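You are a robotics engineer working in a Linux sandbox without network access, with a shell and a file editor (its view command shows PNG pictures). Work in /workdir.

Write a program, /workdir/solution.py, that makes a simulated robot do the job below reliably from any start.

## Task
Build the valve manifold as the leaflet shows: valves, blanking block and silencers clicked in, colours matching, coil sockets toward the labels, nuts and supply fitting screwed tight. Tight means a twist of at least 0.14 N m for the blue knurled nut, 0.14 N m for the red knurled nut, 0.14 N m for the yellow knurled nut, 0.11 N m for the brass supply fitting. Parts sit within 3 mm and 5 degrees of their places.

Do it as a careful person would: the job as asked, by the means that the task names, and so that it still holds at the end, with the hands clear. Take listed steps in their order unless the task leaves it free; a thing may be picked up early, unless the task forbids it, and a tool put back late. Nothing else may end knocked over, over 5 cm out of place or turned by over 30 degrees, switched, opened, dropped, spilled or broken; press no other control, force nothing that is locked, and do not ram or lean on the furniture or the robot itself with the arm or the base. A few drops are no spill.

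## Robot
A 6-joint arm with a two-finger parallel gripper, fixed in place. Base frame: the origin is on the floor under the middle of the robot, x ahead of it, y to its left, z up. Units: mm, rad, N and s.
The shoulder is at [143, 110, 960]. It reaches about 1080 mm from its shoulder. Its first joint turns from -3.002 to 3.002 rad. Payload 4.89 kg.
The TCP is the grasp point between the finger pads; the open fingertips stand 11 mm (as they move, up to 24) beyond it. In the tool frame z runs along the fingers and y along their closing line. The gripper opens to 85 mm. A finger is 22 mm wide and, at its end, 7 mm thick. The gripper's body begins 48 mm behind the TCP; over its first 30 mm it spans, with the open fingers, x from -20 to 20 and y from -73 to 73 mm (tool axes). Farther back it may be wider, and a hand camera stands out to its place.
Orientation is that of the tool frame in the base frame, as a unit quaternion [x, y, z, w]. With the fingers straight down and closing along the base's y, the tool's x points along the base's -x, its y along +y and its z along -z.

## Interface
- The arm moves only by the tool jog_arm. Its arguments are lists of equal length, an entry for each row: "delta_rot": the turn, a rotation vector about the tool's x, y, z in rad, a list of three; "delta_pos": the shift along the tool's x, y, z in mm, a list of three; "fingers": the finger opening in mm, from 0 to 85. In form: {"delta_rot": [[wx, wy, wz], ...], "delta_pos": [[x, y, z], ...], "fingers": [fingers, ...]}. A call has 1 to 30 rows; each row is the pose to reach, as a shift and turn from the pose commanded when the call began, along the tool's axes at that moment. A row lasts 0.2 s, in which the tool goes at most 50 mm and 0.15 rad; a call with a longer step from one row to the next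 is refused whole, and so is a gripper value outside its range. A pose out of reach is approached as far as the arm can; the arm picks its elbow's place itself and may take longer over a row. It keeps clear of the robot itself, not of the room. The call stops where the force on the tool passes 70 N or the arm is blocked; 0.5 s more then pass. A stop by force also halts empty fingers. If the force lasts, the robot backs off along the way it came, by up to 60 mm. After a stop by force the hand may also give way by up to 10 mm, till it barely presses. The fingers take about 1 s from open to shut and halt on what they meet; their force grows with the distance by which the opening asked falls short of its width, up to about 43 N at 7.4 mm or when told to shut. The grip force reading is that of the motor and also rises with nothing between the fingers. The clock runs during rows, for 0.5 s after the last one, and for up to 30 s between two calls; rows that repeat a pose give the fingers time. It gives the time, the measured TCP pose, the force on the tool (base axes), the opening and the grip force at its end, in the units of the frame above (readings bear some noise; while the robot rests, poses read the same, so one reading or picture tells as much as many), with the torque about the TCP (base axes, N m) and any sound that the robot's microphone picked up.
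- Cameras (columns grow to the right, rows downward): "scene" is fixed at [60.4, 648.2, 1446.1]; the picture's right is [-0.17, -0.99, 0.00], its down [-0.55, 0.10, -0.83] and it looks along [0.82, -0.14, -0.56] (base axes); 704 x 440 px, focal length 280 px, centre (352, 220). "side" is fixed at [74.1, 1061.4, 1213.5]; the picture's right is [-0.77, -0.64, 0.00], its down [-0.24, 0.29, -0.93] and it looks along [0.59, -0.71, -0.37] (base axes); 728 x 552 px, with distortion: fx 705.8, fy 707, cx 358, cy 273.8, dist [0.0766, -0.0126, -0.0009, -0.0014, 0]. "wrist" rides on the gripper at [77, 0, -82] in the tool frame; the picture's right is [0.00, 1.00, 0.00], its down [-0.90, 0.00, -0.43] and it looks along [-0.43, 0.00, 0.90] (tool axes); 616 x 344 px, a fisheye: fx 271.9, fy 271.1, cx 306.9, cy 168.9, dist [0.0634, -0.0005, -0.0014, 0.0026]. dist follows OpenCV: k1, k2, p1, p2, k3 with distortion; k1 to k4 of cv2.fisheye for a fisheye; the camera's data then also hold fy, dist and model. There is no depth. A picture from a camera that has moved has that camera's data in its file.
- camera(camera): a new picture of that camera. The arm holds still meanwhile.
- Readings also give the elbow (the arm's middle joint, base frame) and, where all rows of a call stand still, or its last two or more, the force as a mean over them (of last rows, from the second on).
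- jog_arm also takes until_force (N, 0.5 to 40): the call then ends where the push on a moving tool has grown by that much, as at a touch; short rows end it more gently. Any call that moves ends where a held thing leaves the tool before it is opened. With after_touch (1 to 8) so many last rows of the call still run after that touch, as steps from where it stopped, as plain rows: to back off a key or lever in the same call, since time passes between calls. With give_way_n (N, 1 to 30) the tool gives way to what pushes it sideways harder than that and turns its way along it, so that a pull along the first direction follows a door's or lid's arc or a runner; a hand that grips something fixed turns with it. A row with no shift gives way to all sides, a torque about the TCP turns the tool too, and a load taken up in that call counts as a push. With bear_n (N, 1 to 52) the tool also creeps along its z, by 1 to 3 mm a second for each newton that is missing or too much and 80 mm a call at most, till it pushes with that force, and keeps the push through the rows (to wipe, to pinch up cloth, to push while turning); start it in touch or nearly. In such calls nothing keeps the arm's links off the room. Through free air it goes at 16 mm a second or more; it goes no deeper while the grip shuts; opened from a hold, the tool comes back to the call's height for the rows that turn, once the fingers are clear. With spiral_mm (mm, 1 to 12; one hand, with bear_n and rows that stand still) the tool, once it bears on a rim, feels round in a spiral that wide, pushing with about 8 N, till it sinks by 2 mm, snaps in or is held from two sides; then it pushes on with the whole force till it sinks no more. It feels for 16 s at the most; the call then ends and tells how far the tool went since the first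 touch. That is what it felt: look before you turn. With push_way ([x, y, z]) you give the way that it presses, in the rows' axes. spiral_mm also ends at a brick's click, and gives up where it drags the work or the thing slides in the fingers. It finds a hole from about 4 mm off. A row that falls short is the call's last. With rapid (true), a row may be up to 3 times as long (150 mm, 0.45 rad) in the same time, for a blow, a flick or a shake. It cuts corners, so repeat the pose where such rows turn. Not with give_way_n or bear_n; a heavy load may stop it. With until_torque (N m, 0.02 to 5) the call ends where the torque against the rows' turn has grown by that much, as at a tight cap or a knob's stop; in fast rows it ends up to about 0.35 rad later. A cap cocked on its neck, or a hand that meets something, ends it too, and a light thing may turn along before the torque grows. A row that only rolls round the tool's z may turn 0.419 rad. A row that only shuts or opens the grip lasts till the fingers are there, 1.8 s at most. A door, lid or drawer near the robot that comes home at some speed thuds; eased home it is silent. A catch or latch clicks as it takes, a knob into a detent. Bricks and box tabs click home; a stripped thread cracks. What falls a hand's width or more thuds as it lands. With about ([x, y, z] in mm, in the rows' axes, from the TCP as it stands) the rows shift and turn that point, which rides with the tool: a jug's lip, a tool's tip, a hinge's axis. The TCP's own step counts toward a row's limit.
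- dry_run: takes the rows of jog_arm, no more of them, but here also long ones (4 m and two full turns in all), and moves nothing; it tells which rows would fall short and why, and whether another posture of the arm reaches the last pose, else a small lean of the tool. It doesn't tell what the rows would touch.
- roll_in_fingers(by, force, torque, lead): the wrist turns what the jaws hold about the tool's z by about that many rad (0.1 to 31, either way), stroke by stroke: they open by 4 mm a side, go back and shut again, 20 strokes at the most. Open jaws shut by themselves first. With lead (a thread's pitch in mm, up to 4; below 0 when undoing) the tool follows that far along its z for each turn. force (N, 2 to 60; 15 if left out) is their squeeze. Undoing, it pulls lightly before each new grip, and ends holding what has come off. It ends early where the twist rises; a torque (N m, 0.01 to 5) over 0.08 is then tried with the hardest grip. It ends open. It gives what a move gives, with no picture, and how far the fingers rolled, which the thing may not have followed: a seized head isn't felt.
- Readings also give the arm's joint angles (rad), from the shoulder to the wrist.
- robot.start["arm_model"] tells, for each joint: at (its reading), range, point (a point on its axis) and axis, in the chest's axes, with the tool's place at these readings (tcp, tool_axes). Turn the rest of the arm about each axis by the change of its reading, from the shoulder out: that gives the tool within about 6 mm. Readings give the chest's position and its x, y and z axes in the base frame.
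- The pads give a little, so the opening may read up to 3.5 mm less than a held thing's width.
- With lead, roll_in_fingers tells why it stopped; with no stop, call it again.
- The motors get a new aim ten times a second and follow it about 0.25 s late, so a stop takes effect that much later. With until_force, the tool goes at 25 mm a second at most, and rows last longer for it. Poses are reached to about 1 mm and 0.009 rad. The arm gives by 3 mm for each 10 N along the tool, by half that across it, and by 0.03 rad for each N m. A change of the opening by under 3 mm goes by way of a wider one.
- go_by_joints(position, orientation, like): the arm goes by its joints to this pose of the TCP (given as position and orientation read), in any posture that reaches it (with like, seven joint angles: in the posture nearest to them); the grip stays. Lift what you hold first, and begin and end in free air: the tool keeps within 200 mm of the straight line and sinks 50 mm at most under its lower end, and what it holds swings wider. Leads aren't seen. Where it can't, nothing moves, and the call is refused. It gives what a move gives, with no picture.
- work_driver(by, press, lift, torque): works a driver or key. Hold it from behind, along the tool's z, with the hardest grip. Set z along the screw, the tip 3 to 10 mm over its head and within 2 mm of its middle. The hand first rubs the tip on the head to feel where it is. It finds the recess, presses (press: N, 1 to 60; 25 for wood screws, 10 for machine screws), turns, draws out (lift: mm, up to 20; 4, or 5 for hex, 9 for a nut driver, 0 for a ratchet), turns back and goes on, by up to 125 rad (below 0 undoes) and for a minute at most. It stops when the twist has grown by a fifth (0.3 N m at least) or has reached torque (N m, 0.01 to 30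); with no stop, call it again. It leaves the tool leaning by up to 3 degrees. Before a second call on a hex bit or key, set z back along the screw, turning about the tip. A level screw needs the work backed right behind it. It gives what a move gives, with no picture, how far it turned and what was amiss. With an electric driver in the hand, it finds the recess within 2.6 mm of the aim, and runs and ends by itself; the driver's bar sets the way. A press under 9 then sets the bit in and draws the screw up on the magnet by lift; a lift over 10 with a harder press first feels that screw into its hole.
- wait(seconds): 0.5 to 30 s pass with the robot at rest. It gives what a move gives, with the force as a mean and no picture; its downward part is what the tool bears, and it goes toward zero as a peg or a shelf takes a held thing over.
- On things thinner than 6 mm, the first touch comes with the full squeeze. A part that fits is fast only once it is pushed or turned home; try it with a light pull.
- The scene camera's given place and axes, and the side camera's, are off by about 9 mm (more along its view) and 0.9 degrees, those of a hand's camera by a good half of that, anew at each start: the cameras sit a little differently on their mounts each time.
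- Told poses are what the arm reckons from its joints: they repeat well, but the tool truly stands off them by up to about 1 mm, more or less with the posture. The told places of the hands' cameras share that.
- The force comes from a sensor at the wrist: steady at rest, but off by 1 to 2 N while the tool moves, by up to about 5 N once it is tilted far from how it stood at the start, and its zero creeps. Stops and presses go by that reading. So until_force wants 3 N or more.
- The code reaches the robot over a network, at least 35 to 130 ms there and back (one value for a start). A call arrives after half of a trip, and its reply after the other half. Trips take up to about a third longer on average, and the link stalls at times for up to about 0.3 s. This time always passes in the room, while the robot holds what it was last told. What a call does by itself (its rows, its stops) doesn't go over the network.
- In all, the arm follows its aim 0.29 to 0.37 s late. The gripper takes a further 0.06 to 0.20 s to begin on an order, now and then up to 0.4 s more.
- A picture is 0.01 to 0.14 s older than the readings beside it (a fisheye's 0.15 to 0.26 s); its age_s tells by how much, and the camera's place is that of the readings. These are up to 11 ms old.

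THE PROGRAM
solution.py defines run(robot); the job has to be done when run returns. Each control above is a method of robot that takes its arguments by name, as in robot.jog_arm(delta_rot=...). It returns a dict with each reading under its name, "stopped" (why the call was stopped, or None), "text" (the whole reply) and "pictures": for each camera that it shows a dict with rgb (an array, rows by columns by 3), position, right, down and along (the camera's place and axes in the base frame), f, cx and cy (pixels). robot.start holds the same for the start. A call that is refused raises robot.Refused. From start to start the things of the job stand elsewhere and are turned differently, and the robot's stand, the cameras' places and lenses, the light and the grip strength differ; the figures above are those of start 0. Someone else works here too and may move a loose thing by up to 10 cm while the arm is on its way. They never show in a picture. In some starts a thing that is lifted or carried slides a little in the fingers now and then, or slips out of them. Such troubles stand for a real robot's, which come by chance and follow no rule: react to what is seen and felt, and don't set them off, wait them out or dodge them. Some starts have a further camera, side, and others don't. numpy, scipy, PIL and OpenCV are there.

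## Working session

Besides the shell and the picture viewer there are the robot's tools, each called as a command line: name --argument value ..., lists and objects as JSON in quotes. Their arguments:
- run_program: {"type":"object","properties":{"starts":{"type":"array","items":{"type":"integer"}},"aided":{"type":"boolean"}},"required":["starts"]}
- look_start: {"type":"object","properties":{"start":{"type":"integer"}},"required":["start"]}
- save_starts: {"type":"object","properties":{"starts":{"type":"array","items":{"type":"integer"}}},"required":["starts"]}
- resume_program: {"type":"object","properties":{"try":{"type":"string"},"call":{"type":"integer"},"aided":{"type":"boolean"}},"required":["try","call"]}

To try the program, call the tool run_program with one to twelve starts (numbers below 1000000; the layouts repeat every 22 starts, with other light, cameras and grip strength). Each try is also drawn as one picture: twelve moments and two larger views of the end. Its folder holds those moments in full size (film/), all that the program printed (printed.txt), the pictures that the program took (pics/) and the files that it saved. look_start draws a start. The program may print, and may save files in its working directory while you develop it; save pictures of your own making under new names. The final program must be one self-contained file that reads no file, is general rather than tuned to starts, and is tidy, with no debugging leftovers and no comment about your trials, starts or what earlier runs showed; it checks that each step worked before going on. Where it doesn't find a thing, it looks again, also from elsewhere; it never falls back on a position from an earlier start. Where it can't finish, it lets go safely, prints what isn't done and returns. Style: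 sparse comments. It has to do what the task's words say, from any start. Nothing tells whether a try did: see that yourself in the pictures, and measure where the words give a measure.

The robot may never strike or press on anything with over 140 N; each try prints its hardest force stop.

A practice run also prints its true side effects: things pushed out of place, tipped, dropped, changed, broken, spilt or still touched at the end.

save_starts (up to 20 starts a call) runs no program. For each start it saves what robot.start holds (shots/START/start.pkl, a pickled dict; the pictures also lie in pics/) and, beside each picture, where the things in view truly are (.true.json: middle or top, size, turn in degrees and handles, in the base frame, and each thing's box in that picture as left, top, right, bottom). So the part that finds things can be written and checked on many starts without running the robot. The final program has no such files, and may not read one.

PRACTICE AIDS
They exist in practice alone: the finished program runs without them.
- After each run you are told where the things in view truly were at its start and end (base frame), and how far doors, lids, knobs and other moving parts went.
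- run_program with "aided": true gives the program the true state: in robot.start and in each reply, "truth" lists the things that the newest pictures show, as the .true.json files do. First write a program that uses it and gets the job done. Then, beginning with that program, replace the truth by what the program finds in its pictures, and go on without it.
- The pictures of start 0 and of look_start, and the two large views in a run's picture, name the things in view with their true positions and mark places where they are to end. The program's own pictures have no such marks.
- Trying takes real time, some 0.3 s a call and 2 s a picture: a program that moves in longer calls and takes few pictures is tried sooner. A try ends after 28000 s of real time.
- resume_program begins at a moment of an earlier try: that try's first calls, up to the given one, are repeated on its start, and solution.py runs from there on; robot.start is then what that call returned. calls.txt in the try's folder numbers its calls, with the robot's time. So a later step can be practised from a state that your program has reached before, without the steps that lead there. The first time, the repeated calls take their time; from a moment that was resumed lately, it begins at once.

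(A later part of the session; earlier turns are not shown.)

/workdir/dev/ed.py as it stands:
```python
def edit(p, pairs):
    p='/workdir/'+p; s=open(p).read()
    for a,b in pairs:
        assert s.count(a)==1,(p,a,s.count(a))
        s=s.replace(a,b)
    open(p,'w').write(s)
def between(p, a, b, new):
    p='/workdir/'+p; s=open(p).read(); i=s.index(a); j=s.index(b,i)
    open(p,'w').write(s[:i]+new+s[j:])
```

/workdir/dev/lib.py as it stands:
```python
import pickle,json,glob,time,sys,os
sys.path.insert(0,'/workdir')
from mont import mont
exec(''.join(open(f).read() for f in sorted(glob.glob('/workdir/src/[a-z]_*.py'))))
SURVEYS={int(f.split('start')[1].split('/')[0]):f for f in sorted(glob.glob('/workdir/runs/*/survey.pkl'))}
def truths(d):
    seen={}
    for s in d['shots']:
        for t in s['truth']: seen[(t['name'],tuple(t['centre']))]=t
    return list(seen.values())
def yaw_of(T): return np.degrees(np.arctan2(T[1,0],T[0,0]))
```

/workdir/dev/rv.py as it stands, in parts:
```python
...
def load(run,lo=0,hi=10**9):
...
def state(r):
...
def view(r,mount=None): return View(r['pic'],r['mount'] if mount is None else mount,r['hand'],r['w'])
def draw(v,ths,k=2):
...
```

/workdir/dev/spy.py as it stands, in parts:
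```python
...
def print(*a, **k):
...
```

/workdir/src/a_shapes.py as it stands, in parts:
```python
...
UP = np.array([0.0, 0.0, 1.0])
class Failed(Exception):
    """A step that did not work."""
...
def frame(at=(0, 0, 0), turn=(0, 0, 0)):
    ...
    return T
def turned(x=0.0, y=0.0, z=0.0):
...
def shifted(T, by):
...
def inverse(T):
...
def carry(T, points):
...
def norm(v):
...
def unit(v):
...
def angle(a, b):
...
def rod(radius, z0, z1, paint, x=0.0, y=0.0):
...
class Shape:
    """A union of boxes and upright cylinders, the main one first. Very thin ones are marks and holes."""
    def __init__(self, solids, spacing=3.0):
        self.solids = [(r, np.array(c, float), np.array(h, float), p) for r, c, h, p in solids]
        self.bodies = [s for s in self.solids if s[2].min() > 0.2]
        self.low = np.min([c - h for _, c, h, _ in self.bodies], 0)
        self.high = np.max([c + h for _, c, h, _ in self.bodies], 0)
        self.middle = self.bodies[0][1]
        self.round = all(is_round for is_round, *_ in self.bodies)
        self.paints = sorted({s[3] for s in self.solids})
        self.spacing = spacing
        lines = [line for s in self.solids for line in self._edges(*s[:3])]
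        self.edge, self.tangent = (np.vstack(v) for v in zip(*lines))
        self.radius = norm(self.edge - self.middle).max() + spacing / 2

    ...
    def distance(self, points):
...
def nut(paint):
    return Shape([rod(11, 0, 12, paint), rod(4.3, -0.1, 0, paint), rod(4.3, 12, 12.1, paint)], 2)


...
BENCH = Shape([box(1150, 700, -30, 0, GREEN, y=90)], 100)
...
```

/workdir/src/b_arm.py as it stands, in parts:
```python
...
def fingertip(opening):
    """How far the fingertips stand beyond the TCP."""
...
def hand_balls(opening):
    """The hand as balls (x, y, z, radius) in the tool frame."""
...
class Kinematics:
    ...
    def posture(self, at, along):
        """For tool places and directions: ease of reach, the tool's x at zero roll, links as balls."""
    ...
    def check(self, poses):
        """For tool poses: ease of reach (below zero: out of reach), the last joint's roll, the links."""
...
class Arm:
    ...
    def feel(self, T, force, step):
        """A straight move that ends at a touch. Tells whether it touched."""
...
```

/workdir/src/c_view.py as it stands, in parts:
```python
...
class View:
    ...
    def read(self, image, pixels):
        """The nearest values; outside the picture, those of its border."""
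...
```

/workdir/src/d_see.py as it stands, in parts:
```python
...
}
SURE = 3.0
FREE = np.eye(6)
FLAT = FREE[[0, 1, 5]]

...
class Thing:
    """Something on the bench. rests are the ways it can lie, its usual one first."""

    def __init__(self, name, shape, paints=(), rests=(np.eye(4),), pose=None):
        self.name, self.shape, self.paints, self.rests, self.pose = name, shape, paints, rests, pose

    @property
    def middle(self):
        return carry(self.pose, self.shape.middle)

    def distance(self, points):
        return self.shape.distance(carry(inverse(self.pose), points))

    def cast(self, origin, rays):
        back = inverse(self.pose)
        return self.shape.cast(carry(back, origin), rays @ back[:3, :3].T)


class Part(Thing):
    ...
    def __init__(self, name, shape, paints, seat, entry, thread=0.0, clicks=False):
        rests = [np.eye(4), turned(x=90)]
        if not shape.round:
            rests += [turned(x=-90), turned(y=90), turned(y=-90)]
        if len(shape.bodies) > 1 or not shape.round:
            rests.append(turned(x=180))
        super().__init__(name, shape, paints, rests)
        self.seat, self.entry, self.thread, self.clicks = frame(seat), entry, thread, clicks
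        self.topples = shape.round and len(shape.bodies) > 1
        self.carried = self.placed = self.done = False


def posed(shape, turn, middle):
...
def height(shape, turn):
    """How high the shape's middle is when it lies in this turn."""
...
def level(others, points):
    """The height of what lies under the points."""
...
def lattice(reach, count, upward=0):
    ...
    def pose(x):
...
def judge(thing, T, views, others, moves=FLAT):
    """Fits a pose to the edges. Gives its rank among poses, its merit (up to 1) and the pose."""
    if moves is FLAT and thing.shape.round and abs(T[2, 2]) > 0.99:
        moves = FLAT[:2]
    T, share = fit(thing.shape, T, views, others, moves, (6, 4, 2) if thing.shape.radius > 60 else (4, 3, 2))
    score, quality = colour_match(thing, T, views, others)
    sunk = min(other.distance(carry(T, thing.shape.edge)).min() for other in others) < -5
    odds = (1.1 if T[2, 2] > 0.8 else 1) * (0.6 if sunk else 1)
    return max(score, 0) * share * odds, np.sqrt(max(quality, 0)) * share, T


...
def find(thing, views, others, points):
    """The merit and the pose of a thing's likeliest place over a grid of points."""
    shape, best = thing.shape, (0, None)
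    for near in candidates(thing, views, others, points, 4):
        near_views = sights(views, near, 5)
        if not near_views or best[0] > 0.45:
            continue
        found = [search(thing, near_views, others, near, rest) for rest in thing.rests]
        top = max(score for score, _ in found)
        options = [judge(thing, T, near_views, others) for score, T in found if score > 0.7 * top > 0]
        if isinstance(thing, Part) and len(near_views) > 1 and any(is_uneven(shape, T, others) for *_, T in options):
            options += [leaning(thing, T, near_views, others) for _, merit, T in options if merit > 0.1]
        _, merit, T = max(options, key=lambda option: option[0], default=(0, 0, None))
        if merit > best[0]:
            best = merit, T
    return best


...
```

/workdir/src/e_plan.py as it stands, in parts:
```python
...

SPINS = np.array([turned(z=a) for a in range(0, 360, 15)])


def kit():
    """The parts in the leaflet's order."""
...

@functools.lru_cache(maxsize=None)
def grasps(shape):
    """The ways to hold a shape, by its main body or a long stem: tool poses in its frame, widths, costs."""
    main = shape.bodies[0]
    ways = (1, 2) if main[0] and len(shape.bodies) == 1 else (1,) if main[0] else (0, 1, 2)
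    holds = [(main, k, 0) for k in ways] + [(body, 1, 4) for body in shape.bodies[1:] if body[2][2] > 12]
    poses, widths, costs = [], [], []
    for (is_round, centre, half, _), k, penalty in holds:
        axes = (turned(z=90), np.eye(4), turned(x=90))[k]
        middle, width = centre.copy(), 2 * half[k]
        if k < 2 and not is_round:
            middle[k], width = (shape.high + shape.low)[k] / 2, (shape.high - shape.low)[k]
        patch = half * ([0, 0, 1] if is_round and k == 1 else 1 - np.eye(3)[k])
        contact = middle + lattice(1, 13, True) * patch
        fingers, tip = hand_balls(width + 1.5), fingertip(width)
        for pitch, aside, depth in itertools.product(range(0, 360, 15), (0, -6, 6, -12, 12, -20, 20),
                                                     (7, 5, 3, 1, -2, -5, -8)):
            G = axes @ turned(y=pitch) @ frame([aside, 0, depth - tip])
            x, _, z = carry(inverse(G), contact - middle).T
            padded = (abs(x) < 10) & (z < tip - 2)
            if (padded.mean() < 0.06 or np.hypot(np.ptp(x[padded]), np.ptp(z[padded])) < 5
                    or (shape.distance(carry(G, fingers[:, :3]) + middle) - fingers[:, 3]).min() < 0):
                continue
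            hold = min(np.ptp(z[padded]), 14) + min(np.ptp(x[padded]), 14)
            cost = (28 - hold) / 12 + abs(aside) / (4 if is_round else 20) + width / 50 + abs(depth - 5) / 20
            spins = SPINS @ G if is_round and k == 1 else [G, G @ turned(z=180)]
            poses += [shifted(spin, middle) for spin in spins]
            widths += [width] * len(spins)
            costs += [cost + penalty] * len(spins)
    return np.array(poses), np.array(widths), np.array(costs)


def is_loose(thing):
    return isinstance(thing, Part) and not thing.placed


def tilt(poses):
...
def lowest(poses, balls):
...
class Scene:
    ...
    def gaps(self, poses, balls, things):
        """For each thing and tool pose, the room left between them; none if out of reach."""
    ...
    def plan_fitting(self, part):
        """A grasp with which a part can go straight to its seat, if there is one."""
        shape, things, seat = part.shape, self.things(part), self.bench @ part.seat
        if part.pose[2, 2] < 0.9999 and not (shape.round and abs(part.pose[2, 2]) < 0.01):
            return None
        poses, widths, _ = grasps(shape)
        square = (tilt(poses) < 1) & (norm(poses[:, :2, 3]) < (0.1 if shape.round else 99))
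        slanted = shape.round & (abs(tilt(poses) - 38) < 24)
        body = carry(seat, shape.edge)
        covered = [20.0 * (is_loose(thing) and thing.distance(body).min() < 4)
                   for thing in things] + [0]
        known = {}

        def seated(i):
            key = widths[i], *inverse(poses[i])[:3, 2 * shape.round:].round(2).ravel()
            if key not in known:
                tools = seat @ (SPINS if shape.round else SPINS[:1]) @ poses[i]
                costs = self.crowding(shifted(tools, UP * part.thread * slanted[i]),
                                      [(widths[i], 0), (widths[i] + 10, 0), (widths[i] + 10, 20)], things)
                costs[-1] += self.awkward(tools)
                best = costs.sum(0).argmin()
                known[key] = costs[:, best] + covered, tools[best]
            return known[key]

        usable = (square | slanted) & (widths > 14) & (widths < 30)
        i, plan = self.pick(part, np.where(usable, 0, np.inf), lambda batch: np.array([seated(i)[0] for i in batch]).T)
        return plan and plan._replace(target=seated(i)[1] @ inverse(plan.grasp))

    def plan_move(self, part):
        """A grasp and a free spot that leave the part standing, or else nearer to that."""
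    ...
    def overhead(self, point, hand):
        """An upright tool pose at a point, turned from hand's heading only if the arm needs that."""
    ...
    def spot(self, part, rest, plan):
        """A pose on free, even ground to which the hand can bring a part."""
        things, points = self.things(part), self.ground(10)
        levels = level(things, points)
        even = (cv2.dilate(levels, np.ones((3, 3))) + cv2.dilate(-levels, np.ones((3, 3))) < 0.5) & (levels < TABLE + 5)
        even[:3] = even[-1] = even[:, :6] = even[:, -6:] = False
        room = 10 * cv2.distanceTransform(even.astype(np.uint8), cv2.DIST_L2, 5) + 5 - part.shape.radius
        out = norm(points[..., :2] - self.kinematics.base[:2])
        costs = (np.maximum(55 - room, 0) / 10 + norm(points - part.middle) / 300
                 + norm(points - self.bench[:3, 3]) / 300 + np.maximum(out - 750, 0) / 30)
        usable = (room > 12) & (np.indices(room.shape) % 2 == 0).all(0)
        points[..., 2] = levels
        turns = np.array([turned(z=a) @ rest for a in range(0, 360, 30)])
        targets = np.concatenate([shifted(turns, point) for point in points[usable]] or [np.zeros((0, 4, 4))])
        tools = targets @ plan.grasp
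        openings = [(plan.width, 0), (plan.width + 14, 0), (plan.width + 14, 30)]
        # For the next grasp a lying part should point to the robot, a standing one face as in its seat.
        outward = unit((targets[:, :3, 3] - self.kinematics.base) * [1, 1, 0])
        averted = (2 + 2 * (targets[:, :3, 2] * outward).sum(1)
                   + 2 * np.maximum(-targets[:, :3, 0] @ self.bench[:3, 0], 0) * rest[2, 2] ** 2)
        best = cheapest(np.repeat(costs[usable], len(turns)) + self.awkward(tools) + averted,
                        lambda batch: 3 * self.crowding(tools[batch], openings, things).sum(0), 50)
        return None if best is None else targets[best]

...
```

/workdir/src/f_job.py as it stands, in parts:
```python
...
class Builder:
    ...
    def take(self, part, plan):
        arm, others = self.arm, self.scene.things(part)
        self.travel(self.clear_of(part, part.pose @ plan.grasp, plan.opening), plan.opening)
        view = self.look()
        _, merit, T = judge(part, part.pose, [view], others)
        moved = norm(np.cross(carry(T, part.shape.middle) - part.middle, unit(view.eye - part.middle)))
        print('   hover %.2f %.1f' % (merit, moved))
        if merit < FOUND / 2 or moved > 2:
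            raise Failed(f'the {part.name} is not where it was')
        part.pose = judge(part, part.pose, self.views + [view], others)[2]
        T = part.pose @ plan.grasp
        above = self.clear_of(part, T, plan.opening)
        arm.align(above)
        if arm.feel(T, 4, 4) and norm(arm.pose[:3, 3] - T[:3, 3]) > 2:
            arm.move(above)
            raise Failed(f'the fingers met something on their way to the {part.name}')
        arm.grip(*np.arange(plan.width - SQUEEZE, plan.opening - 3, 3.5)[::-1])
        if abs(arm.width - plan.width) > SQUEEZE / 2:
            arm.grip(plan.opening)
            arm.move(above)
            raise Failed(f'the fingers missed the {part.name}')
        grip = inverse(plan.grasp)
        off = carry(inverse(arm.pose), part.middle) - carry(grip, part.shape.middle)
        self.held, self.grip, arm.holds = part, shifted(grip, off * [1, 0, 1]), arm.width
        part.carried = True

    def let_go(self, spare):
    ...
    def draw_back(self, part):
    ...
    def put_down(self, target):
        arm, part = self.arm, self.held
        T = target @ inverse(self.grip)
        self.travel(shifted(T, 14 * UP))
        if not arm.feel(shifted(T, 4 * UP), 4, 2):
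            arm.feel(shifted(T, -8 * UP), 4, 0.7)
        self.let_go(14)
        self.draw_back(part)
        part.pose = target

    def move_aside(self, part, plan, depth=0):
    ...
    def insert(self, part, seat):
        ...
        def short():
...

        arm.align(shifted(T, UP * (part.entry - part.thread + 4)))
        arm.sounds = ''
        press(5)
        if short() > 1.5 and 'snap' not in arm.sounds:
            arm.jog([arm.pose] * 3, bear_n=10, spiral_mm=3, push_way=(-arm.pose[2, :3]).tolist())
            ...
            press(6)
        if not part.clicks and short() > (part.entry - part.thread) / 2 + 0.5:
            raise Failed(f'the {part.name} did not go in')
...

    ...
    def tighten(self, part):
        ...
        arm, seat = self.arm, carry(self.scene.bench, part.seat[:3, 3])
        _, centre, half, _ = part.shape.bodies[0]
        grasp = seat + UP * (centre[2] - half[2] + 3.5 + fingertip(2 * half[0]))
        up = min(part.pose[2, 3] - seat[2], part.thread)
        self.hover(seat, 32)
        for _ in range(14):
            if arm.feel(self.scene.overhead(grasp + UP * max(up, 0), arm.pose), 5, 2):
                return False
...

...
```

```bash
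cd /workdir && export OMP_NUM_THREADS=1 OPENBLAS_NUM_THREADS=1; cat runs/027_start18/log.txt | tail -30; cat > dev/t32.py <<'E'
exec(open('/workdir/dev/rv.py').read())
R=load('027_start18',20,40)
r=R[26]; S,P=state(r); part=P['red valve']
print(part.pose, S.bench, [(t.name,t.middle) for t in S.things()])
poses,widths,costs=grasps(part.shape)
tools=part.pose@poses
ease,roll,_=S.kinematics.check(tools)
ok=(ease>-0.1)&(tilt(tools)<70)
things=S.things(part)
rows=[]
for i in np.flatnonzero(ok):
    g=np.min([S.gaps(tools[i:i+1]@frame(-b*UP),hand_balls(widths[i]+o),things)[:,0] for o,b in ((0,0),(6,0),(6,15),(6,35))],0)[:-1]
    rows.append((g.min(),things[g.argmin()].name,round(tilt(tools[i])),round(ease[i],2),widths[i],round(costs[i],1),np.degrees(np.arctan2(tools[i][1,2],tools[i][0,2])).round(),round(roll[i],1)))
rows.sort(key=lambda r:-r[0])
print(len(rows))
for r_ in rows[:25]: print(r_)
print()
for r_ in [r for r in rows if r[3]>0][:15]: print(r_)
cv2.imwrite('v/a.png',np.vstack([draw(view(R[i]),state(R[26])[0].things()) for i in (24,25)]))
E
python3 dev/t32.py
```

```text
   took [ 730.5 -214.1  751. ] yaw 72.9 tilt 90.0 TRUE-est [ 0.9 -0.4 -0. ] yaw 70.0 tilt 90 21.3
[v17 t121] supply fitting: [716.3  46.9 751. ] yaw -65.2 tilt 90.0 TRUE-est [ 1.4 -0.5  0. ] yaw -60.0 tilt 90 cpu 1.3
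   fit ('tilt 30', ([ 0., 20., 27.]), 22.0, 36.0, ([815., -24., 768.]), 'tilt 60', []) cpu 3.2
   hover 0.33 0.2
   took [716.3  46.4 751. ] yaw -64.2 tilt 90.0 TRUE-est [ 1.3 -0.1  0. ] yaw -60.0 tilt 90 21.3
   held TRUE-est [ 1.1 -1.3 -1.3] yaw 44.0 tilt 0
   deck [1.16 0.64 0.  ] 0.7
   press 5 [-0.2 -0.   3.7] [] True
   spiral [-1.1 -0.6 -3.1] [] stopped in row 3: it sank and bears again, or is held from two sides; the commanded pose is now the measured one [3.1, -0.7, 4.8]
   press 6 [-1.1 -0.6 -3.1] [] True
   roll 15.882 None [815.3 -23.5 802. ] None
   roll 8.447 the twist at the wrist rose to the torque asked for [815.2 -24.3 800.7] None
   guide supply fitting 1 [-1.57  0.51  0.34]
[v22 t296] blue valve: [669.9 139.1 753. ] yaw -9.7 tilt 0.0 TRUE-est [ 1.1 -1.1  0. ] yaw -10.0 tilt 0 cpu 1.5
   fit ('tilt 0', ([-0., -0., 32.]), 24.0, 38.0, ([778., -61., 776.]), 'tilt 0', []) cpu 1.0
   hover 0.46 0.3
   took [670.  139.1 753. ] yaw -9.7 tilt 0.0 TRUE-est [ 1.  -1.1  0. ] yaw -10.0 tilt 0 24.0
   held TRUE-est [ 0.3 -1.7  0. ] yaw -135.0 tilt 0
   deck [0.5  0.07 0.  ] 0.59
   press 5 [-0.4 -0.1  0.3] ['snap'] True
   guide blue valve 1 [-1.25  0.5   0.07]
[v27 t334] red valve: [1056.3  -78.   753. ] yaw -118.1 tilt 0.0 TRUE-est [-0.3 -1.   0. ] yaw -119.0 tilt 0 cpu 1.5
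   fit None cpu 0.8
Trying again: no way to take hold of the red valve.
[v29 t345] red valve: [1056.6  -78.   753. ] yaw -118.1 tilt 0.0 TRUE-est [-0.6 -1.  -0. ] yaw -119.0 tilt 0 cpu 1.5
   fit None cpu 0.0
Trying again: no way to take hold of the red valve.
[v31 t355] red valve: [1056.3  -78.1  753. ] yaw -117.9 tilt 0.0 TRUE-est [-0.3 -0.9  0. ] yaw -119.0 tilt 0 cpu 1.6
   fit None cpu 0.0
Trying again: no way to take hold of the red valve.
[[  -0.49    0.87    0.   1056.37]
 [  -0.87   -0.49    0.    -77.16]
 [   0.      0.      1.    740.  ]
 [   0.      0.      0.      1.  ]] [[  -0.71    0.71    0.    727.53]
 [  -0.71   -0.71    0.   -111.57]
 [   0.      0.      1.    740.  ]
 [   0.      0.      0.      1.  ]] [('bench', array([ 791.22, -175.16,  725.  ])), ('manifold', array([ 727.53, -111.57,  761.  ])), ('cream tray', array([ 535.43, -306.89,  742.  ])), ('black tray', array([893.16, 119.1 , 742.  ])), ('leaflet', array([ 875.54, -277.51,  871.12])), ('its prop', array([ 921.63, -312.36,  790.  ])), ('white block', array([ 459.19, -183.27,  749.  ])), ('supply fitting', array([815.14, -23.82, 784.  ])), ('blue valve', array([778.4 , -60.62, 789.  ])), ('red valve', array([1056.37,  -77.16,  753.  ])), ('yellow valve', array([628.88,  22.36, 753.  ])), ('blanking block', array([779.06, 231.33, 749.  ])), ('rear silencer', array([ 505.68, -355.06,  772.75])), ('front silencer', array([449.62, -99.13, 768.75])), ('coil for the blue valve', array([557.2 , -52.12, 754.05])), ('coil for the red valve', array([ 572.12, -471.43,  754.05])), ('coil for the yellow valve', array([ 374.35, -280.4 ,  754.05])), ('blue nut', array([ 814.81, -149.12,  746.05])), ('red nut', array([ 421.19, -426.41,  746.05])), ('yellow nut', array([ 349.03, -375.82,  746.05]))]
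714
(3.2642144072872057, 'leaflet', 45, 0.31, 9.6, 6.1, -44.0, 0.5)
(3.2642144072872057, 'leaflet', 45, 0.31, 9.6, 6.1, -44.0, -2.6)
(1.9625485546247408, 'leaflet', 45, 0.29, 9.6, 7.6, -44.0, 0.5)
(1.9625485546247408, 'leaflet', 45, 0.29, 9.6, 7.6, -44.0, -2.6)
(1.7223166095163602, 'leaflet', 45, 0.3, 9.6, 5.4, -44.0, 0.5)
(1.7223166095163602, 'leaflet', 45, 0.3, 9.6, 5.4, -44.0, -2.6)
(0.9135358508806526, 'leaflet', 45, 0.29, 9.6, 5.1, -44.0, 0.5)
(0.9135358508806526, 'leaflet', 45, 0.29, 9.6, 5.1, -44.0, -2.6)
(0.7667869585188587, 'leaflet', 45, 0.26, 9.6, 9.1, -44.0, 0.5)
(0.7667869585188587, 'leaflet', 45, 0.26, 9.6, 9.1, -44.0, -2.6)
(0.631037488945557, 'leaflet', 45, 0.27, 9.6, 6.9, -44.0, 0.5)
(0.6310374889454149, 'leaflet', 45, 0.27, 9.6, 6.9, -44.0, -2.6)
(0.31572695565198394, 'leaflet', 45, 0.28, 9.6, 4.7, -44.0, 0.5)
(0.31572695565198394, 'leaflet', 45, 0.28, 9.6, 4.7, -44.0, -2.6)
(0.001440787478848904, 'leaflet', 45, 0.26, 9.6, 6.6, -44.0, 0.5)
(0.001440787478848904, 'leaflet', 45, 0.26, 9.6, 6.6, -44.0, -2.6)
(-0.3088181701675534, 'leaflet', 45, 0.25, 9.6, 8.7, -44.0, 0.5)
(-0.3088181701675765, 'leaflet', 45, 0.25, 9.6, 8.7, -44.0, -2.6)
(-0.38685910837342163, 'leaflet', 45, 0.25, 9.6, 6.2, -44.0, 0.5)
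(-0.38685910837342163, 'leaflet', 45, 0.25, 9.6, 6.2, -44.0, -2.6)
(-0.7270078679824046, 'leaflet', 45, 0.24, 9.6, 8.6, -44.0, 0.5)
(-0.7270078679824046, 'leaflet', 45, 0.24, 9.6, 8.6, -44.0, -2.6)
(-1.5164772402347637, 'leaflet', 45, 0.24, 9.6, 6.1, -44.0, -2.6)
(-1.5164772402347761, 'leaflet', 45, 0.24, 9.6, 6.1, -44.0, 0.5)
(-1.659614421975519, 'leaflet', 45, 0.22, 9.6, 8.5, -44.0, -2.6)

(3.2642144072872057, 'leaflet', 45, 0.31, 9.6, 6.1, -44.0, 0.5)
(3.2642144072872057, 'leaflet', 45, 0.31, 9.6, 6.1, -44.0, -2.6)
(1.9625485546247408, 'leaflet', 45, 0.29, 9.6, 7.6, -44.0, 0.5)
(1.9625485546247408, 'leaflet', 45, 0.29, 9.6, 7.6, -44.0, -2.6)
(1.7223166095163602, 'leaflet', 45, 0.3, 9.6, 5.4, -44.0, 0.5)
(1.7223166095163602, 'leaflet', 45, 0.3, 9.6, 5.4, -44.0, -2.6)
(0.9135358508806526, 'leaflet', 45, 0.29, 9.6, 5.1, -44.0, 0.5)
(0.9135358508806526, 'leaflet', 45, 0.29, 9.6, 5.1, -44.0, -2.6)
(0.7667869585188587, 'leaflet', 45, 0.26, 9.6, 9.1, -44.0, 0.5)
(0.7667869585188587, 'leaflet', 45, 0.26, 9.6, 9.1, -44.0, -2.6)
(0.631037488945557, 'leaflet', 45, 0.27, 9.6, 6.9, -44.0, 0.5)
(0.6310374889454149, 'leaflet', 45, 0.27, 9.6, 6.9, -44.0, -2.6)
(0.31572695565198394, 'leaflet', 45, 0.28, 9.6, 4.7, -44.0, 0.5)
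(0.31572695565198394, 'leaflet', 45, 0.28, 9.6, 4.7, -44.0, -2.6)
(0.001440787478848904, 'leaflet', 45, 0.26, 9.6, 6.6, -44.0, 0.5)
```

View /workdir/v/a.png

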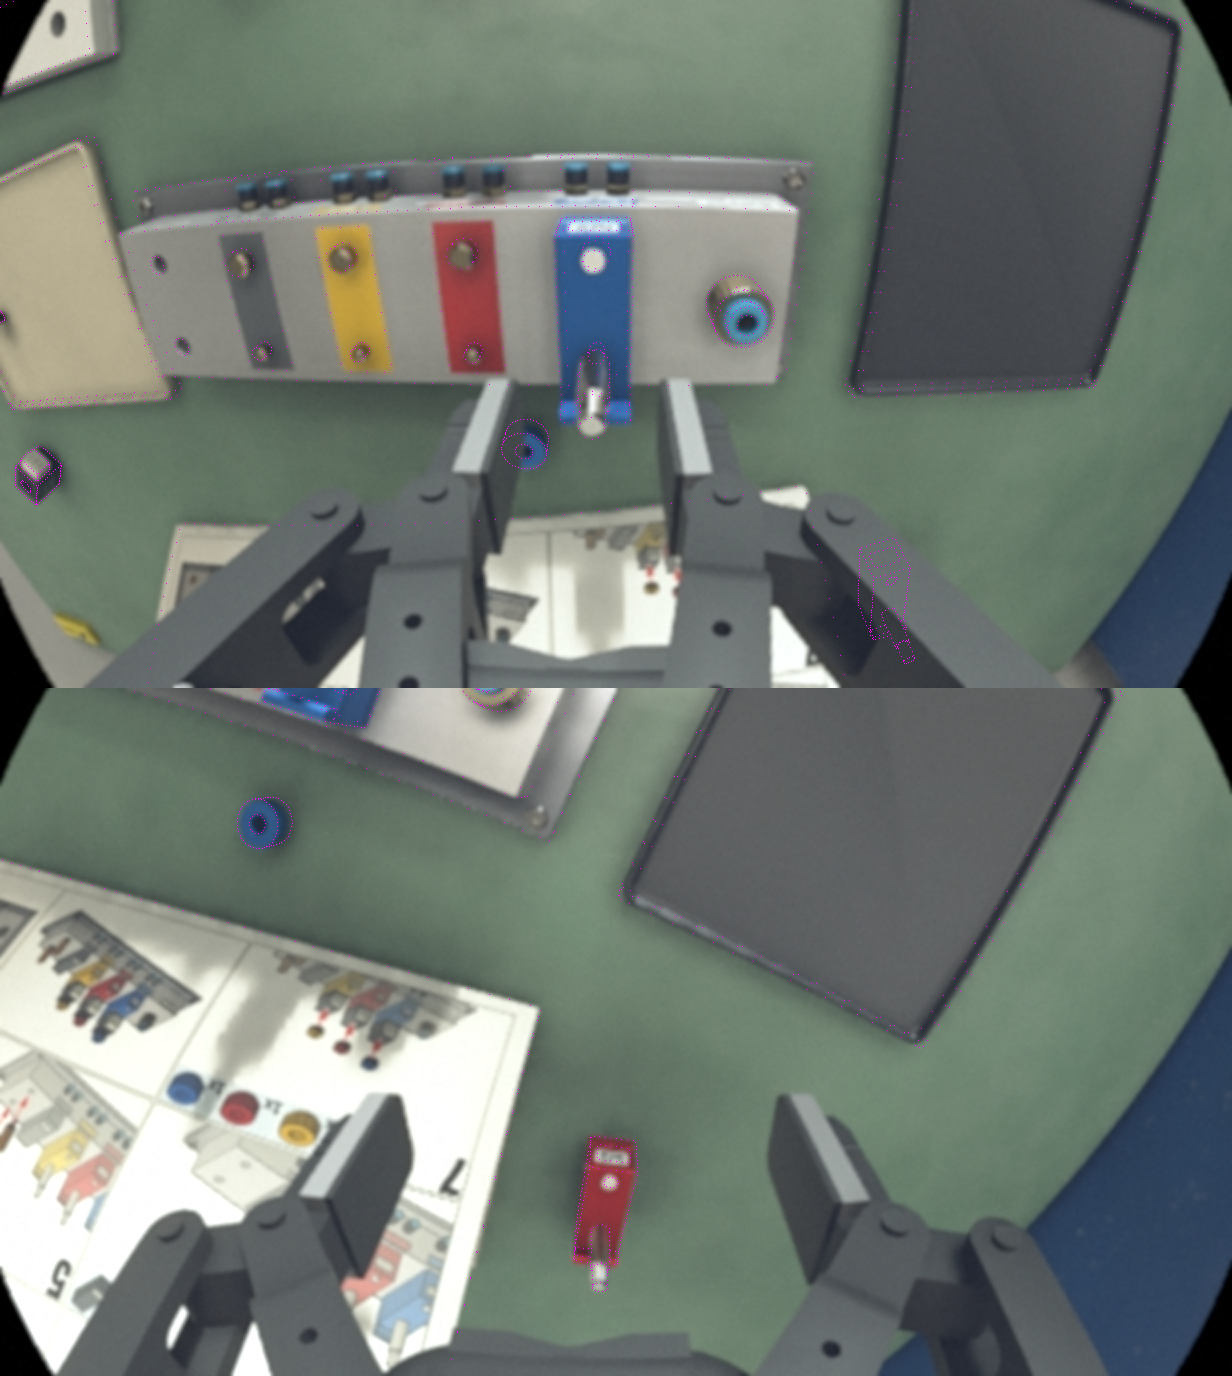

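```bash
cd /workdir && export OMP_NUM_THREADS=1 OPENBLAS_NUM_THREADS=1; cp -r src /tmp/src_027; python3 - <<'E'
exec(open('dev/ed.py').read())
edit('src/a_shapes.py',[
("""    return Shape([rod(11, 0, 12, paint), rod(4.3, -0.1, 0, paint), rod(4.3, 12, 12.1, paint)], 2)""",
"""    return Shape([rod(11, 4.3, 12, paint), rod(7.8, 0, 4.3, paint),
                  rod(4.3, -0.1, 0, paint), rod(4.3, 12, 12.1, paint)], 2)"""),
("""        self.paints = sorted({s[3] for s in self.solids})
""","""        self.disc = self.round and self.high[2] < 2 * self.high[0]
        self.upended = frame(UP * self.high[2]) @ turned(x=180)
        self.paints = sorted({s[3] for s in self.solids})
"""),
])
edit('src/d_see.py',[
('''    """Something on the bench. rests are the ways it can lie, its usual one first."""
''','''    """Something on the bench.

    rests are the ways it can lie, its usual one first. hint is where its z is thought to point;
    the longer, the surer.
    """
'''),
("""        self.name, self.shape, self.paints, self.rests, self.pose = name, shape, paints, rests, pose
""","""        self.name, self.shape, self.paints, self.rests, self.pose = name, shape, paints, rests, pose
        self.hint = LIKELY_UP
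"""),
("SURE = 3.0\n","SURE = 3.0\nLIKELY_UP = 0.08 * UP\n"),
("""        rests = [np.eye(4), turned(x=90)]
        if not shape.round:
            rests += [turned(x=-90), turned(y=90), turned(y=-90)]
        if len(shape.bodies) > 1 or not shape.round:
            rests.append(turned(x=180))
""","""        rests = [np.eye(4), turned(x=90), turned(x=180)]
        if not shape.round:
            rests += [turned(x=-90), turned(y=90), turned(y=-90)]
"""),
("shape.round and len(shape.bodies) > 1\n","shape.round and not shape.disc\n"),
("    odds = (1.1 if T[2, 2] > 0.8 else 1) * (0.6 if sunk else 1)\n","    odds = (1 + T[:3, 2] @ thing.hint) * (0.6 if sunk else 1)\n"),
("""        options = [judge(thing, T, near_views, others) for score, T in found if score > 0.7 * top > 0]
""","""        poses = [T for score, T in found if score > 0.7 * top > 0]
        poses += [T @ shape.upended for T in poses if shape.disc and abs(T[2, 2]) < 0.1]
        options = [judge(thing, T, near_views, others) for T in poses]
"""),
])
between('src/e_plan.py','@functools.lru_cache(maxsize=None)\ndef grasps','def is_loose','''@functools.lru_cache(maxsize=None)
def grasps(shape):
    """The ways to hold a shape, by its main body or a long stem: tool poses in its frame, widths, costs."""
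    ways = (1, 2) if shape.disc else (1,) if shape.round else (0, 1, 2)
    holds = [(shape.bodies[0], k, 0) for k in ways] + [(body, 1, 4) for body in shape.bodies[1:] if body[2][2] > 12]
    poses, widths, costs = [], [], []
    for (is_round, centre, half, _), k, penalty in holds:
        axes = (turned(z=90), np.eye(4), turned(x=90))[k]
        middle, width = centre.copy(), 2 * half[k]
        if is_round == (k == 2):
            middle[k], width = (shape.high + shape.low)[k] / 2, (shape.high - shape.low)[k]
        patch = half * ([0, 0, 1] if is_round and k == 1 else 1 - np.eye(3)[k])
        contact = np.unique(lattice(1, 13, True) * patch, axis=0)
        fingers, tip = hand_balls(width + 1.5), fingertip(width)
        for pitch, aside, depth in itertools.product(range(0, 360, 15), (0, -6, 6, -10, 10, -14, 14, -20, 20),
                                                     (7, 5, 3.5, 2.1, 0, -2, -5, -8)):
            G = axes @ turned(y=pitch) @ frame([aside, 0, depth - tip])
            x, _, z = carry(inverse(G), contact).T
            padded = (abs(x) < 10) & (z < tip - 2)
            span = np.hypot(np.ptp(x[padded]), np.ptp(z[padded])) if padded.mean() > 0.06 else 0
            if span < 3:
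                continue
            hold = min(np.ptp(z[padded]), 14) + min(np.ptp(x[padded]), 14)
            cost = ((28 - hold) / 12 + 2 * (span < 5) + abs(aside) / (4 if is_round else 20) + width / 50
                    + abs(depth - 5) / 20 + penalty)
            spins = FINE_SPINS if penalty else SPINS
            spins = shifted(spins @ G if is_round and k == 1 else G @ SPINS[::12], middle)
            spins = spins[(shape.distance(carry(spins, fingers[:, :3])) - fingers[:, 3]).min(1) >= 0]
            poses += list(spins)
            widths += [width] * len(spins)
            costs += [cost] * len(spins)
    return np.array(poses), np.array(widths), np.array(costs)


''')
edit('src/e_plan.py',[
("SPINS = np.array([turned(z=a) for a in range(0, 360, 15)])\n","FINE_SPINS = np.array([turned(z=a) for a in range(0, 360, 5)])\nSPINS = FINE_SPINS[::3]\n"),
("not (shape.round and abs(part.pose[2, 2]) < 0.01)","not (part.topples and abs(part.pose[2, 2]) < 0.01)"),
("slanted = shape.round & (abs","slanted = part.topples & (abs"),
])
edit('src/f_job.py',[
("        part.carried = True\n","        part.carried, part.hint = True, LIKELY_UP\n"),
("""        self.draw_back(part)
        part.pose = target
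""","""        self.draw_back(part)
        part.pose, part.hint = target, 0.2 * target[:3, 2]
"""),
("""        if not part.clicks and short() >""","""        if part.shape.disc and short() < 1.5 - part.thread:
            self.grip = self.grip @ part.shape.upended
            raise Failed(f'the {part.name} met no thread, so it is upside down')
        if not part.clicks and short() >"""),
("""        _, centre, half, _ = part.shape.bodies[0]
        grasp = seat + UP * (centre[2] - half[2] + 3.5 + fingertip(2 * half[0]))
""","""        grasp = seat + UP * (part.shape.middle[2] - 4.5 + fingertip(2 * part.shape.high[0]))
"""),
("""            if arm.feel(self.scene.overhead(grasp + UP * max(up, 0), arm.pose), 5, 2):""",
"""            if up < -part.thread or arm.feel(self.scene.overhead(grasp + UP * max(up, 0), arm.pose), 5, 2):"""),
])
E
./build.sh; cat dev/lib.py; cat > dev/t33.py <<'E'
exec(open('/workdir/dev/rv.py').read())
import time
for p in kit()[:1]+kit()[3:6]+kit()[9:11]:
    t=time.time(); g=grasps(p.shape); print(p.name,len(g[0]),np.unique(g[1],return_counts=True),round(time.time()-t,1))
R=load('027_start18',27,29)
S,P=state(R[27]); part=P['red valve']
t=time.time(); pl=S.plan_move(part); T=part.pose@pl.grasp
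print(time.time()-t,pl.width,pl.opening,tilt(T),np.degrees(np.arctan2(T[1,2],T[0,2])),S.kinematics.check(T[None])[0],S.gaps(T[None],hand_balls(pl.opening),S.things(part))[:,0].round(),pl.target[:3,3])
R=load('027_start3',70,75)
S,P=state(R[74]); part=P['blue nut']; part.pose=part.pose@part.shape.upended
for k in range(3):
    pl=S.plan_fitting(part)
    if pl: print('fit',pl.grasp[:3,3],tilt(part.pose@pl.grasp)); break
    t=time.time(); pl=S.plan_move(part); T=part.pose@pl.grasp
    print('%.1f'%(time.time()-t),pl.width,pl.opening,'tilt',tilt(T),tilt(pl.target@pl.grasp),'mid in tool',carry(inverse(pl.grasp),part.shape.middle),fingertip(pl.width),'low',lowest(T,hand_balls(pl.width)),lowest(pl.target@pl.grasp,hand_balls(pl.width)),carry(pl.target,part.shape.middle),pl.target[:3,2])
    part.pose=pl.target; part.pose=shifted(part.pose,UP*(level(S.things(part),part.middle)+height(part.shape,part.pose)-part.middle[2]))
E
python3 dev/t33.py
```

```text
1642 solution.py
import pickle,json,glob,time,sys,os
sys.path.insert(0,'/workdir')
from mont import mont
exec(''.join(open(f).read() for f in sorted(glob.glob('/workdir/src/[a-z]_*.py'))))
SURVEYS={int(f.split('start')[1].split('/')[0]):f for f in sorted(glob.glob('/workdir/runs/*/survey.pkl'))}
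def truths(d):
    seen={}
    for s in d['shots']:
        for t in s['truth']: seen[(t['name'],tuple(t['centre']))]=t
    return list(seen.values())
def yaw_of(T): return np.degrees(np.arctan2(T[1,0],T[0,0]))
supply fitting 11328 (array([22.]), array([11328])) 0.7
yellow valve 28151 (array([ 9.6, 24. , 26. , 64. ]), array([21097,  2908,  1392,  2754])) 4.8
blanking block 7778 (array([18., 24., 64.]), array([2812, 2568, 2398])) 0.5
rear silencer 15432 (array([15.]), array([15432])) 1.1
coil for the yellow valve 8726 (array([24., 28., 40.]), array([3022, 2874, 2830])) 0.7
blue nut 12624 (array([12., 22.]), array([ 2544, 10080])) 0.7
6.065436363220215 9.6 23.6 45.00000000011462 -53.07333329134213 [0.06] [ 26.  71. 213.  33.   9.  14. 183.  64.  27. 100. 159. 310. 167. 146. 391. 283. 121. 400. 373. 214.] [716.78  75.8  740.  ]
1.8 22.0 36.0 tilt 60.00000000006614 30.000000000198508 mid in tool [-10.    -0.    21.77] 23.86563047744245 low 741.9839745962155 742.0 [ 554.75 -150.54  754.32] [-1.  0.  0.]
1.1 12.0 26.0 tilt 0.00011459665254114654 0.00011459665254114654 mid in tool [ 0.   -2.15 19.  ] 24.0 low 746.0 746.0 [ 534.77 -110.53  751.  ] [-1.  0.  0.]
0.7 12.0 26.0 tilt 0.00011459665254114654 0.00011459665254114654 mid in tool [ 0.   -2.15 19.  ] 24.0 low 746.0 746.0 [ 534.77 -110.53  751.  ] [-1.  0.  0.]
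```

```bash
cd /workdir && export OMP_NUM_THREADS=1 OPENBLAS_NUM_THREADS=1; cat > dev/t33.py <<'E'
exec(open('/workdir/dev/rv.py').read())
R=load('027_start3',70,75)
S,P=state(R[74]); part=P['blue nut']; part.pose=part.pose@part.shape.upended
print(S.bench,[(t.name,t.middle.round()) for t in S.things()])
pl=S.plan_move(part)
part.pose=pl.target; part.pose=shifted(part.pose,UP*(level(S.things(part),part.middle)+height(part.shape,part.pose)-part.middle[2]))
poses,widths,costs=grasps(part.shape)
tools=part.pose@poses
ok=np.flatnonzero((tilt(tools)<62)&(tilt(poses)<58))
print(len(ok))
things=S.things(part)
for i in ok:
    g=S.gaps(tools[i:i+1],hand_balls(widths[i]+6),things)[:,0]
    if g[0]>0.5: print(tilt(tools[i]).round(),tilt(poses[i]).round(),carry(inverse(poses[i]),part.shape.middle),costs[i].round(1),g[:-1].min().round(1),things[g[:-1].argmin()].name,S.kinematics.check(tools[i:i+1])[0],lowest(poses[i],hand_balls(22)).round(1))
E
python3 dev/t33.py | head -70
```

```text
[[ -0.     1.     0.   694.98]
 [ -1.    -0.     0.   284.38]
 [  0.     0.     1.   740.  ]
 [  0.     0.     0.     1.  ]] [('bench', array([785., 284., 725.])), ('manifold', array([695., 284., 761.])), ('cream tray', array([690.,  -5., 742.])), ('black tray', array([668., 598., 742.])), ('leaflet', array([936., 198., 871.])), ('its prop', array([993., 203., 790.])), ('white block', array([555.,  45., 749.])), ('supply fitting', array([695., 408., 784.])), ('blue valve', array([695., 356., 789.])), ('red valve', array([695., 308., 789.])), ('yellow valve', array([695., 260., 789.])), ('blanking block', array([695., 212., 785.])), ('rear silencer', array([715., 162., 793.])), ('front silencer', array([675., 162., 793.])), ('coil for the blue valve', array([707., 356., 816.])), ('coil for the red valve',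 array([707., 308., 816.])), ('coil for the yellow valve', array([707., 260., 816.])), ('blue nut', array([ 774., -194.,  744.])), ('red nut', array([ 717., -146.,  748.])), ('yellow nut', array([573., 235., 748.]))]
354
45.0 45.0 [ 0.   -0.   20.37] 2.2 0.9 bench [0.06] -2.1
45.0 45.0 [-0.   -0.   21.77] 4.5 1.9 bench [0.06] -1.1
45.0 45.0 [-6.   -0.   16.87] 3.5 2.7 bench [0.08] -8.8
45.0 45.0 [-6.   -0.   18.87] 3.4 4.1 bench [0.08] -7.4
45.0 45.0 [-6.   -0.   20.37] 3.7 5.2 bench [0.07] -6.3
47.0 45.0 [-6.    0.   21.77] 6.0 0.9 bench [0.1] -5.4
45.0 45.0 [-6.    0.   21.77] 6.0 6.2 bench [0.07] -5.4
47.0 45.0 [-6.   -0.   21.77] 6.0 0.9 bench [0.06] -5.4
45.0 45.0 [-10.    -0.    16.87] 7.0 5.5 bench [0.09] -11.6
47.0 45.0 [-10.    -0.    18.87] 6.9 1.6 bench [0.11] -10.2
45.0 45.0 [-10.     0.    18.87] 6.9 6.9 bench [0.08] -10.2
47.0 45.0 [-10.     0.    18.87] 6.9 1.6 bench [0.08] -10.2
60.0 30.0 [-0.    0.   21.77] 4.5 0.6 bench [0.08] 0.8
60.0 30.0 [-6.    0.   16.87] 3.5 3.3 bench [0.09] -6.4
60.0 30.0 [-6.    0.   18.87] 3.5 4.3 bench [0.09] -4.7
60.0 30.0 [-6.    0.   20.37] 3.8 5.1 bench [0.08] -3.4
60.0 30.0 [-6.    0.   21.77] 6.0 5.8 bench [0.08] -2.2
61.0 30.0 [-10.     0.    16.87] 7.0 1.5 bench [0.1] -8.4
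60.0 30.0 [-10.     0.    16.87] 7.0 6.8 bench [0.09] -8.4
61.0 30.0 [-10.     0.    16.87] 7.0 1.5 bench [0.1] -8.4
60.0 30.0 [ 0.    0.   21.77] 4.5 0.6 bench [0.08] 0.8
45.0 45.0 [ 0.    0.   20.37] 2.2 0.9 bench [0.06] -2.1
45.0 45.0 [ 0.    0.   21.77] 4.5 1.9 bench [0.06] -1.1
45.0 45.0 [ 6.    0.   16.87] 3.5 2.7 bench [0.08] -8.8
45.0 45.0 [ 6.    0.   18.87] 3.4 4.1 bench [0.08] -7.4
45.0 45.0 [ 6.    0.   20.37] 3.7 5.2 bench [0.07] -6.3
47.0 45.0 [ 6.   -0.   21.77] 6.0 0.9 bench [0.1] -5.4
45.0 45.0 [ 6.    0.   21.77] 6.0 6.2 bench [0.07] -5.4
47.0 45.0 [ 6.    0.   21.77] 6.0 0.9 bench [0.06] -5.4
45.0 45.0 [10.    0.   16.87] 7.0 5.5 bench [0.09] -11.6
47.0 45.0 [10.    0.   18.87] 6.8 1.6 bench [0.11] -10.2
45.0 45.0 [10.    0.   18.87] 6.8 6.9 bench [0.08] -10.2
47.0 45.0 [10.   -0.   18.87] 6.8 1.6 bench [0.08] -10.2
```

```bash
cd /workdir && export OMP_NUM_THREADS=1 OPENBLAS_NUM_THREADS=1; python3 - <<'E'
exec(open('dev/ed.py').read())
edit('src/e_plan.py',[
("""        usable = (room > 12) &""","""        for earlier in part.spots:
            costs += 4 * (norm(points - earlier) < 70)
        usable = (room > 12) &"""),
("""        averted = (2 + 2 * (targets[:, :3, 2] * outward).sum(1)
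""","""        along = unit(-targets[:, :3, 2] * [1, 1, 0] - UP)
        ease = self.kinematics.posture(targets[:, :3, 3] - 60 * along, along)[0]
        averted = (2 + 2 * (targets[:, :3, 2] * outward).sum(1) + 25 * np.maximum(0.2 - ease, 0)
"""),
])
edit('src/d_see.py',[("        self.carried = self.placed = self.done = False\n","        self.carried = self.placed = self.done = False\n        self.spots = []\n")])
edit('src/f_job.py',[("        part.pose, part.hint = target, 0.2 * target[:3, 2]\n","        part.pose, part.hint = target, 0.2 * target[:3, 2]\n        part.spots.append(part.middle)\n")])
E
cat > dev/t34.py <<'E'
# Monte Carlo of planning: random lying parts in recorded scenes
exec(open('/workdir/dev/rv.py').read())
rng=np.random.default_rng(int(sys.argv[1]))
runs=['027_start3','027_start18','027_start6','027_start0','027_start13','027_start16','027_start4','027_start41','024_start2','024_start10','024_start11','024_start15']
def settle(S,part,T):
    m=carry(T,part.shape.middle)
    return shifted(T,UP*(level(S.things(part),m)+height(part.shape,T)-m[2]))
for trial in range(int(sys.argv[2])):
    run=runs[rng.integers(len(runs))]
    R=load(run,13,14); S,P=state(R[13])
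    k=rng.integers(13) if len(sys.argv)<4 else int(rng.choice(eval(sys.argv[3])))
    part=S.parts[k]
    if any(p.pose is None for p in S.parts): continue
    for p in S.parts[:k]: p.pose,p.placed=S.bench@p.seat,True
    for _ in range(100):
        rest=part.rests[rng.integers(len(part.rests))] if rng.random()<0.6 else np.eye(4)
        if abs(rest[2,2]+1)<.01 and (part.topples or 'valve' in part.name and 'coil' not in part.name): continue
        a=rng.random()*6.28; at=part.middle+100*np.sqrt(rng.random())*np.array([np.cos(a),np.sin(a),0])
        T=settle(S,part,posed(part.shape,turned(z=rng.random()*360)@rest,at))
        e=carry(T,part.shape.edge)
        if T[2,3]<790 and min(o.distance(e).min() for o in S.things(part))>-0.5 and BENCH.distance(carry(inverse(S.bench),e*[1,1,0]+UP*735)).max()<0 and level(S.things(part),at)<750 and np.ptp(level(S.things(part),e))<1: break
    else: continue
    part.pose=T; out=[]; t=time.time(); at=part.middle.round()
    try:
        for step in range(8):
            pl=S.plan_fitting(part)
            if pl and not pl.blockers: out.append('fit'); break
            q=part; pl=pl or S.plan_move(part)
            for d in range(3):
                if pl.blockers: q=pl.blockers[0]; pl=S.plan_move(q)
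            q.pose=settle(S,q,pl.target); q.spots.append(q.middle)
            out.append(('' if q is part else 'B')+'%d'%angle(q.pose[:3,2],UP).round())
        else: out.append('LOOP')
    except Failed as e: out.append('FAIL '+str(e)[:12])
    print(run,part.name,at,'tilt',angle(T[:3,2],UP).round(),'yaw',round(yaw_of(T)),out,'%.0fs'%(time.time()-t),flush=True)
    if out[-1]!='fit': pickle.dump((run,k,T),open('/tmp/fail_%s_%d.pkl'%(sys.argv[1],trial),'wb'))
E
(timeout 500 python3 dev/t34.py 1 60 > /tmp/a1.txt &  timeout 500 python3 dev/t34.py 2 50 '[10,11,12]' > /tmp/a2.txt; wait); cat /tmp/a1.txt | grep -v "\['fit'\]"; echo; grep -v "\['fit'\]" /tmp/a2.txt; wc -l /tmp/a?.txt
```

```text
024_start10 red nut [661. 136. 744.] tilt 180.0 yaw 109 ['180', '90', '0', 'fit'] 4s
027_start41 coil for the yellow valve [ 305. -469.  752.] tilt 90.0 yaw 93 ['0', 'fit'] 0s
027_start16 coil for the red valve [1031. -273.  765.] tilt 90.0 yaw 131 ['90', '0', 'fit'] 1s
027_start4 coil for the yellow valve [791. -28. 759.] tilt 90.0 yaw -178 ['0', 'fit'] 0s
027_start0 blue nut [519. -81. 744.] tilt 180.0 yaw -13 ['90', '0', 'fit'] 2s
027_start13 coil for the blue valve [804. 229. 754.] tilt 180.0 yaw 69 ['180', '90', '0', 'fit'] 3s
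027_start18 coil for the red valve [ 666. -498.  755.] tilt 90.0 yaw -73 ['90', '0', 'fit'] 1s
027_start41 blanking block [ 826. -349.  772.] tilt 90.0 yaw -142 ['90', '0', 'fit'] 1s
024_start10 coil for the yellow valve [914. -51. 752.] tilt 90.0 yaw -45 ['0', 'fit'] 0s
027_start3 yellow nut [599. 280. 744.] tilt 180.0 yaw -162 ['90', '0', 'fit'] 3s
027_start13 coil for the yellow valve [907. -83. 752.] tilt 90.0 yaw -134 ['0', 'fit'] 0s
027_start4 coil for the blue valve [963. 280. 754.] tilt 0.0 yaw 172 ['0', 'fit'] 1s
024_start10 supply fitting [866. -79. 751.] tilt 90.0 yaw 108 ['90', 'fit'] 5s
027_start4 blue valve [636. 157. 752.] tilt 90.0 yaw 18 ['0', 'fit'] 5s
024_start15 blanking block [488. 482. 749.] tilt 180.0 yaw 152 ['90', '0', 'fit'] 1s
024_start2 rear silencer [741.  21. 752.] tilt 90.0 yaw 112 ['90', 'fit'] 12s
024_start10 red nut [737.  28. 755.] tilt 90.0 yaw -158 ['0', 'fit'] 2s
024_start15 coil for the red valve [803.  -8. 752.] tilt 90.0 yaw 30 ['0', 'fit'] 1s
027_start13 blanking block [813. 296. 752.] tilt 90.0 yaw 153 ['90', '0', 'fit'] 2s

024_start11 blue nut [ 358. -411.  751.] tilt 90.0 yaw -98 ['0', 'fit'] 2s
027_start0 blue nut [487. -38. 744.] tilt 180.0 yaw -12 ['90', '0', 'fit'] 3s
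024_start2 yellow nut [572. 194. 744.] tilt 180.0 yaw -176 ['90', '0', 'fit'] 3s
027_start4 yellow nut [777. 357. 751.] tilt 90.0 yaw -115 ['0', 'fit'] 2s
024_start11 yellow nut [ 387. -862.  751.] tilt 90.0 yaw -107 ['0', 'fit'] 2s
024_start10 red nut [714.  68. 748.] tilt 180.0 yaw -60 ['180', '90', '0', 'fit'] 4s
027_start18 blue nut [ 817. -160.  751.] tilt 90.0 yaw 107 ['90', '0', 'fit'] 2s
027_start3 red nut [ 776. -128.  751.] tilt 90.0 yaw 132 ['90', '0', 'fit'] 3s
024_start10 red nut [720. 123. 748.] tilt 180.0 yaw 109 ['180', '180', '180', '90', '0', 'fit'] 6s
027_start18 blue nut [ 818. -174.  744.] tilt 180.0 yaw 67 ['180', '90', '0', 'fit'] 3s
027_start4 blue nut [729. 100. 751.] tilt 90.0 yaw 31 ['90', '0', 'fit'] 3s
027_start3 blue nut [777. -79. 748.] tilt 0.0 yaw 128 ['0', 'fit'] 2s
024_start10 yellow nut [566. 361. 744.] tilt 180.0 yaw 24 ['90', '0', 'fit'] 3s
027_start16 yellow nut [770. 261. 744.] tilt 180.0 yaw 160 ['180', '90', '0', 'fit'] 4s
024_start15 yellow nut [531. 533. 744.] tilt 180.0 yaw 112 ['180', '180', '90', '0', 'fit'] 4s
027_start13 yellow nut [472. 151. 751.] tilt 90.0 yaw 44 ['0', 'fit'] 2s
027_start41 red nut [ 847. -335.  751.] tilt 90.0 yaw 124 ['90', '0', 'fit'] 2s
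024_start10 blue nut [538. -20. 744.] tilt 180.0 yaw -47 ['90', '0', 'fit'] 3s
027_start41 yellow nut [ 645. -246.  751.] tilt 90.0 yaw -70 ['90', '0', 'fit'] 4s
  60 /tmp/a1.txt
  50 /tmp/a2.txt
 110 total
```

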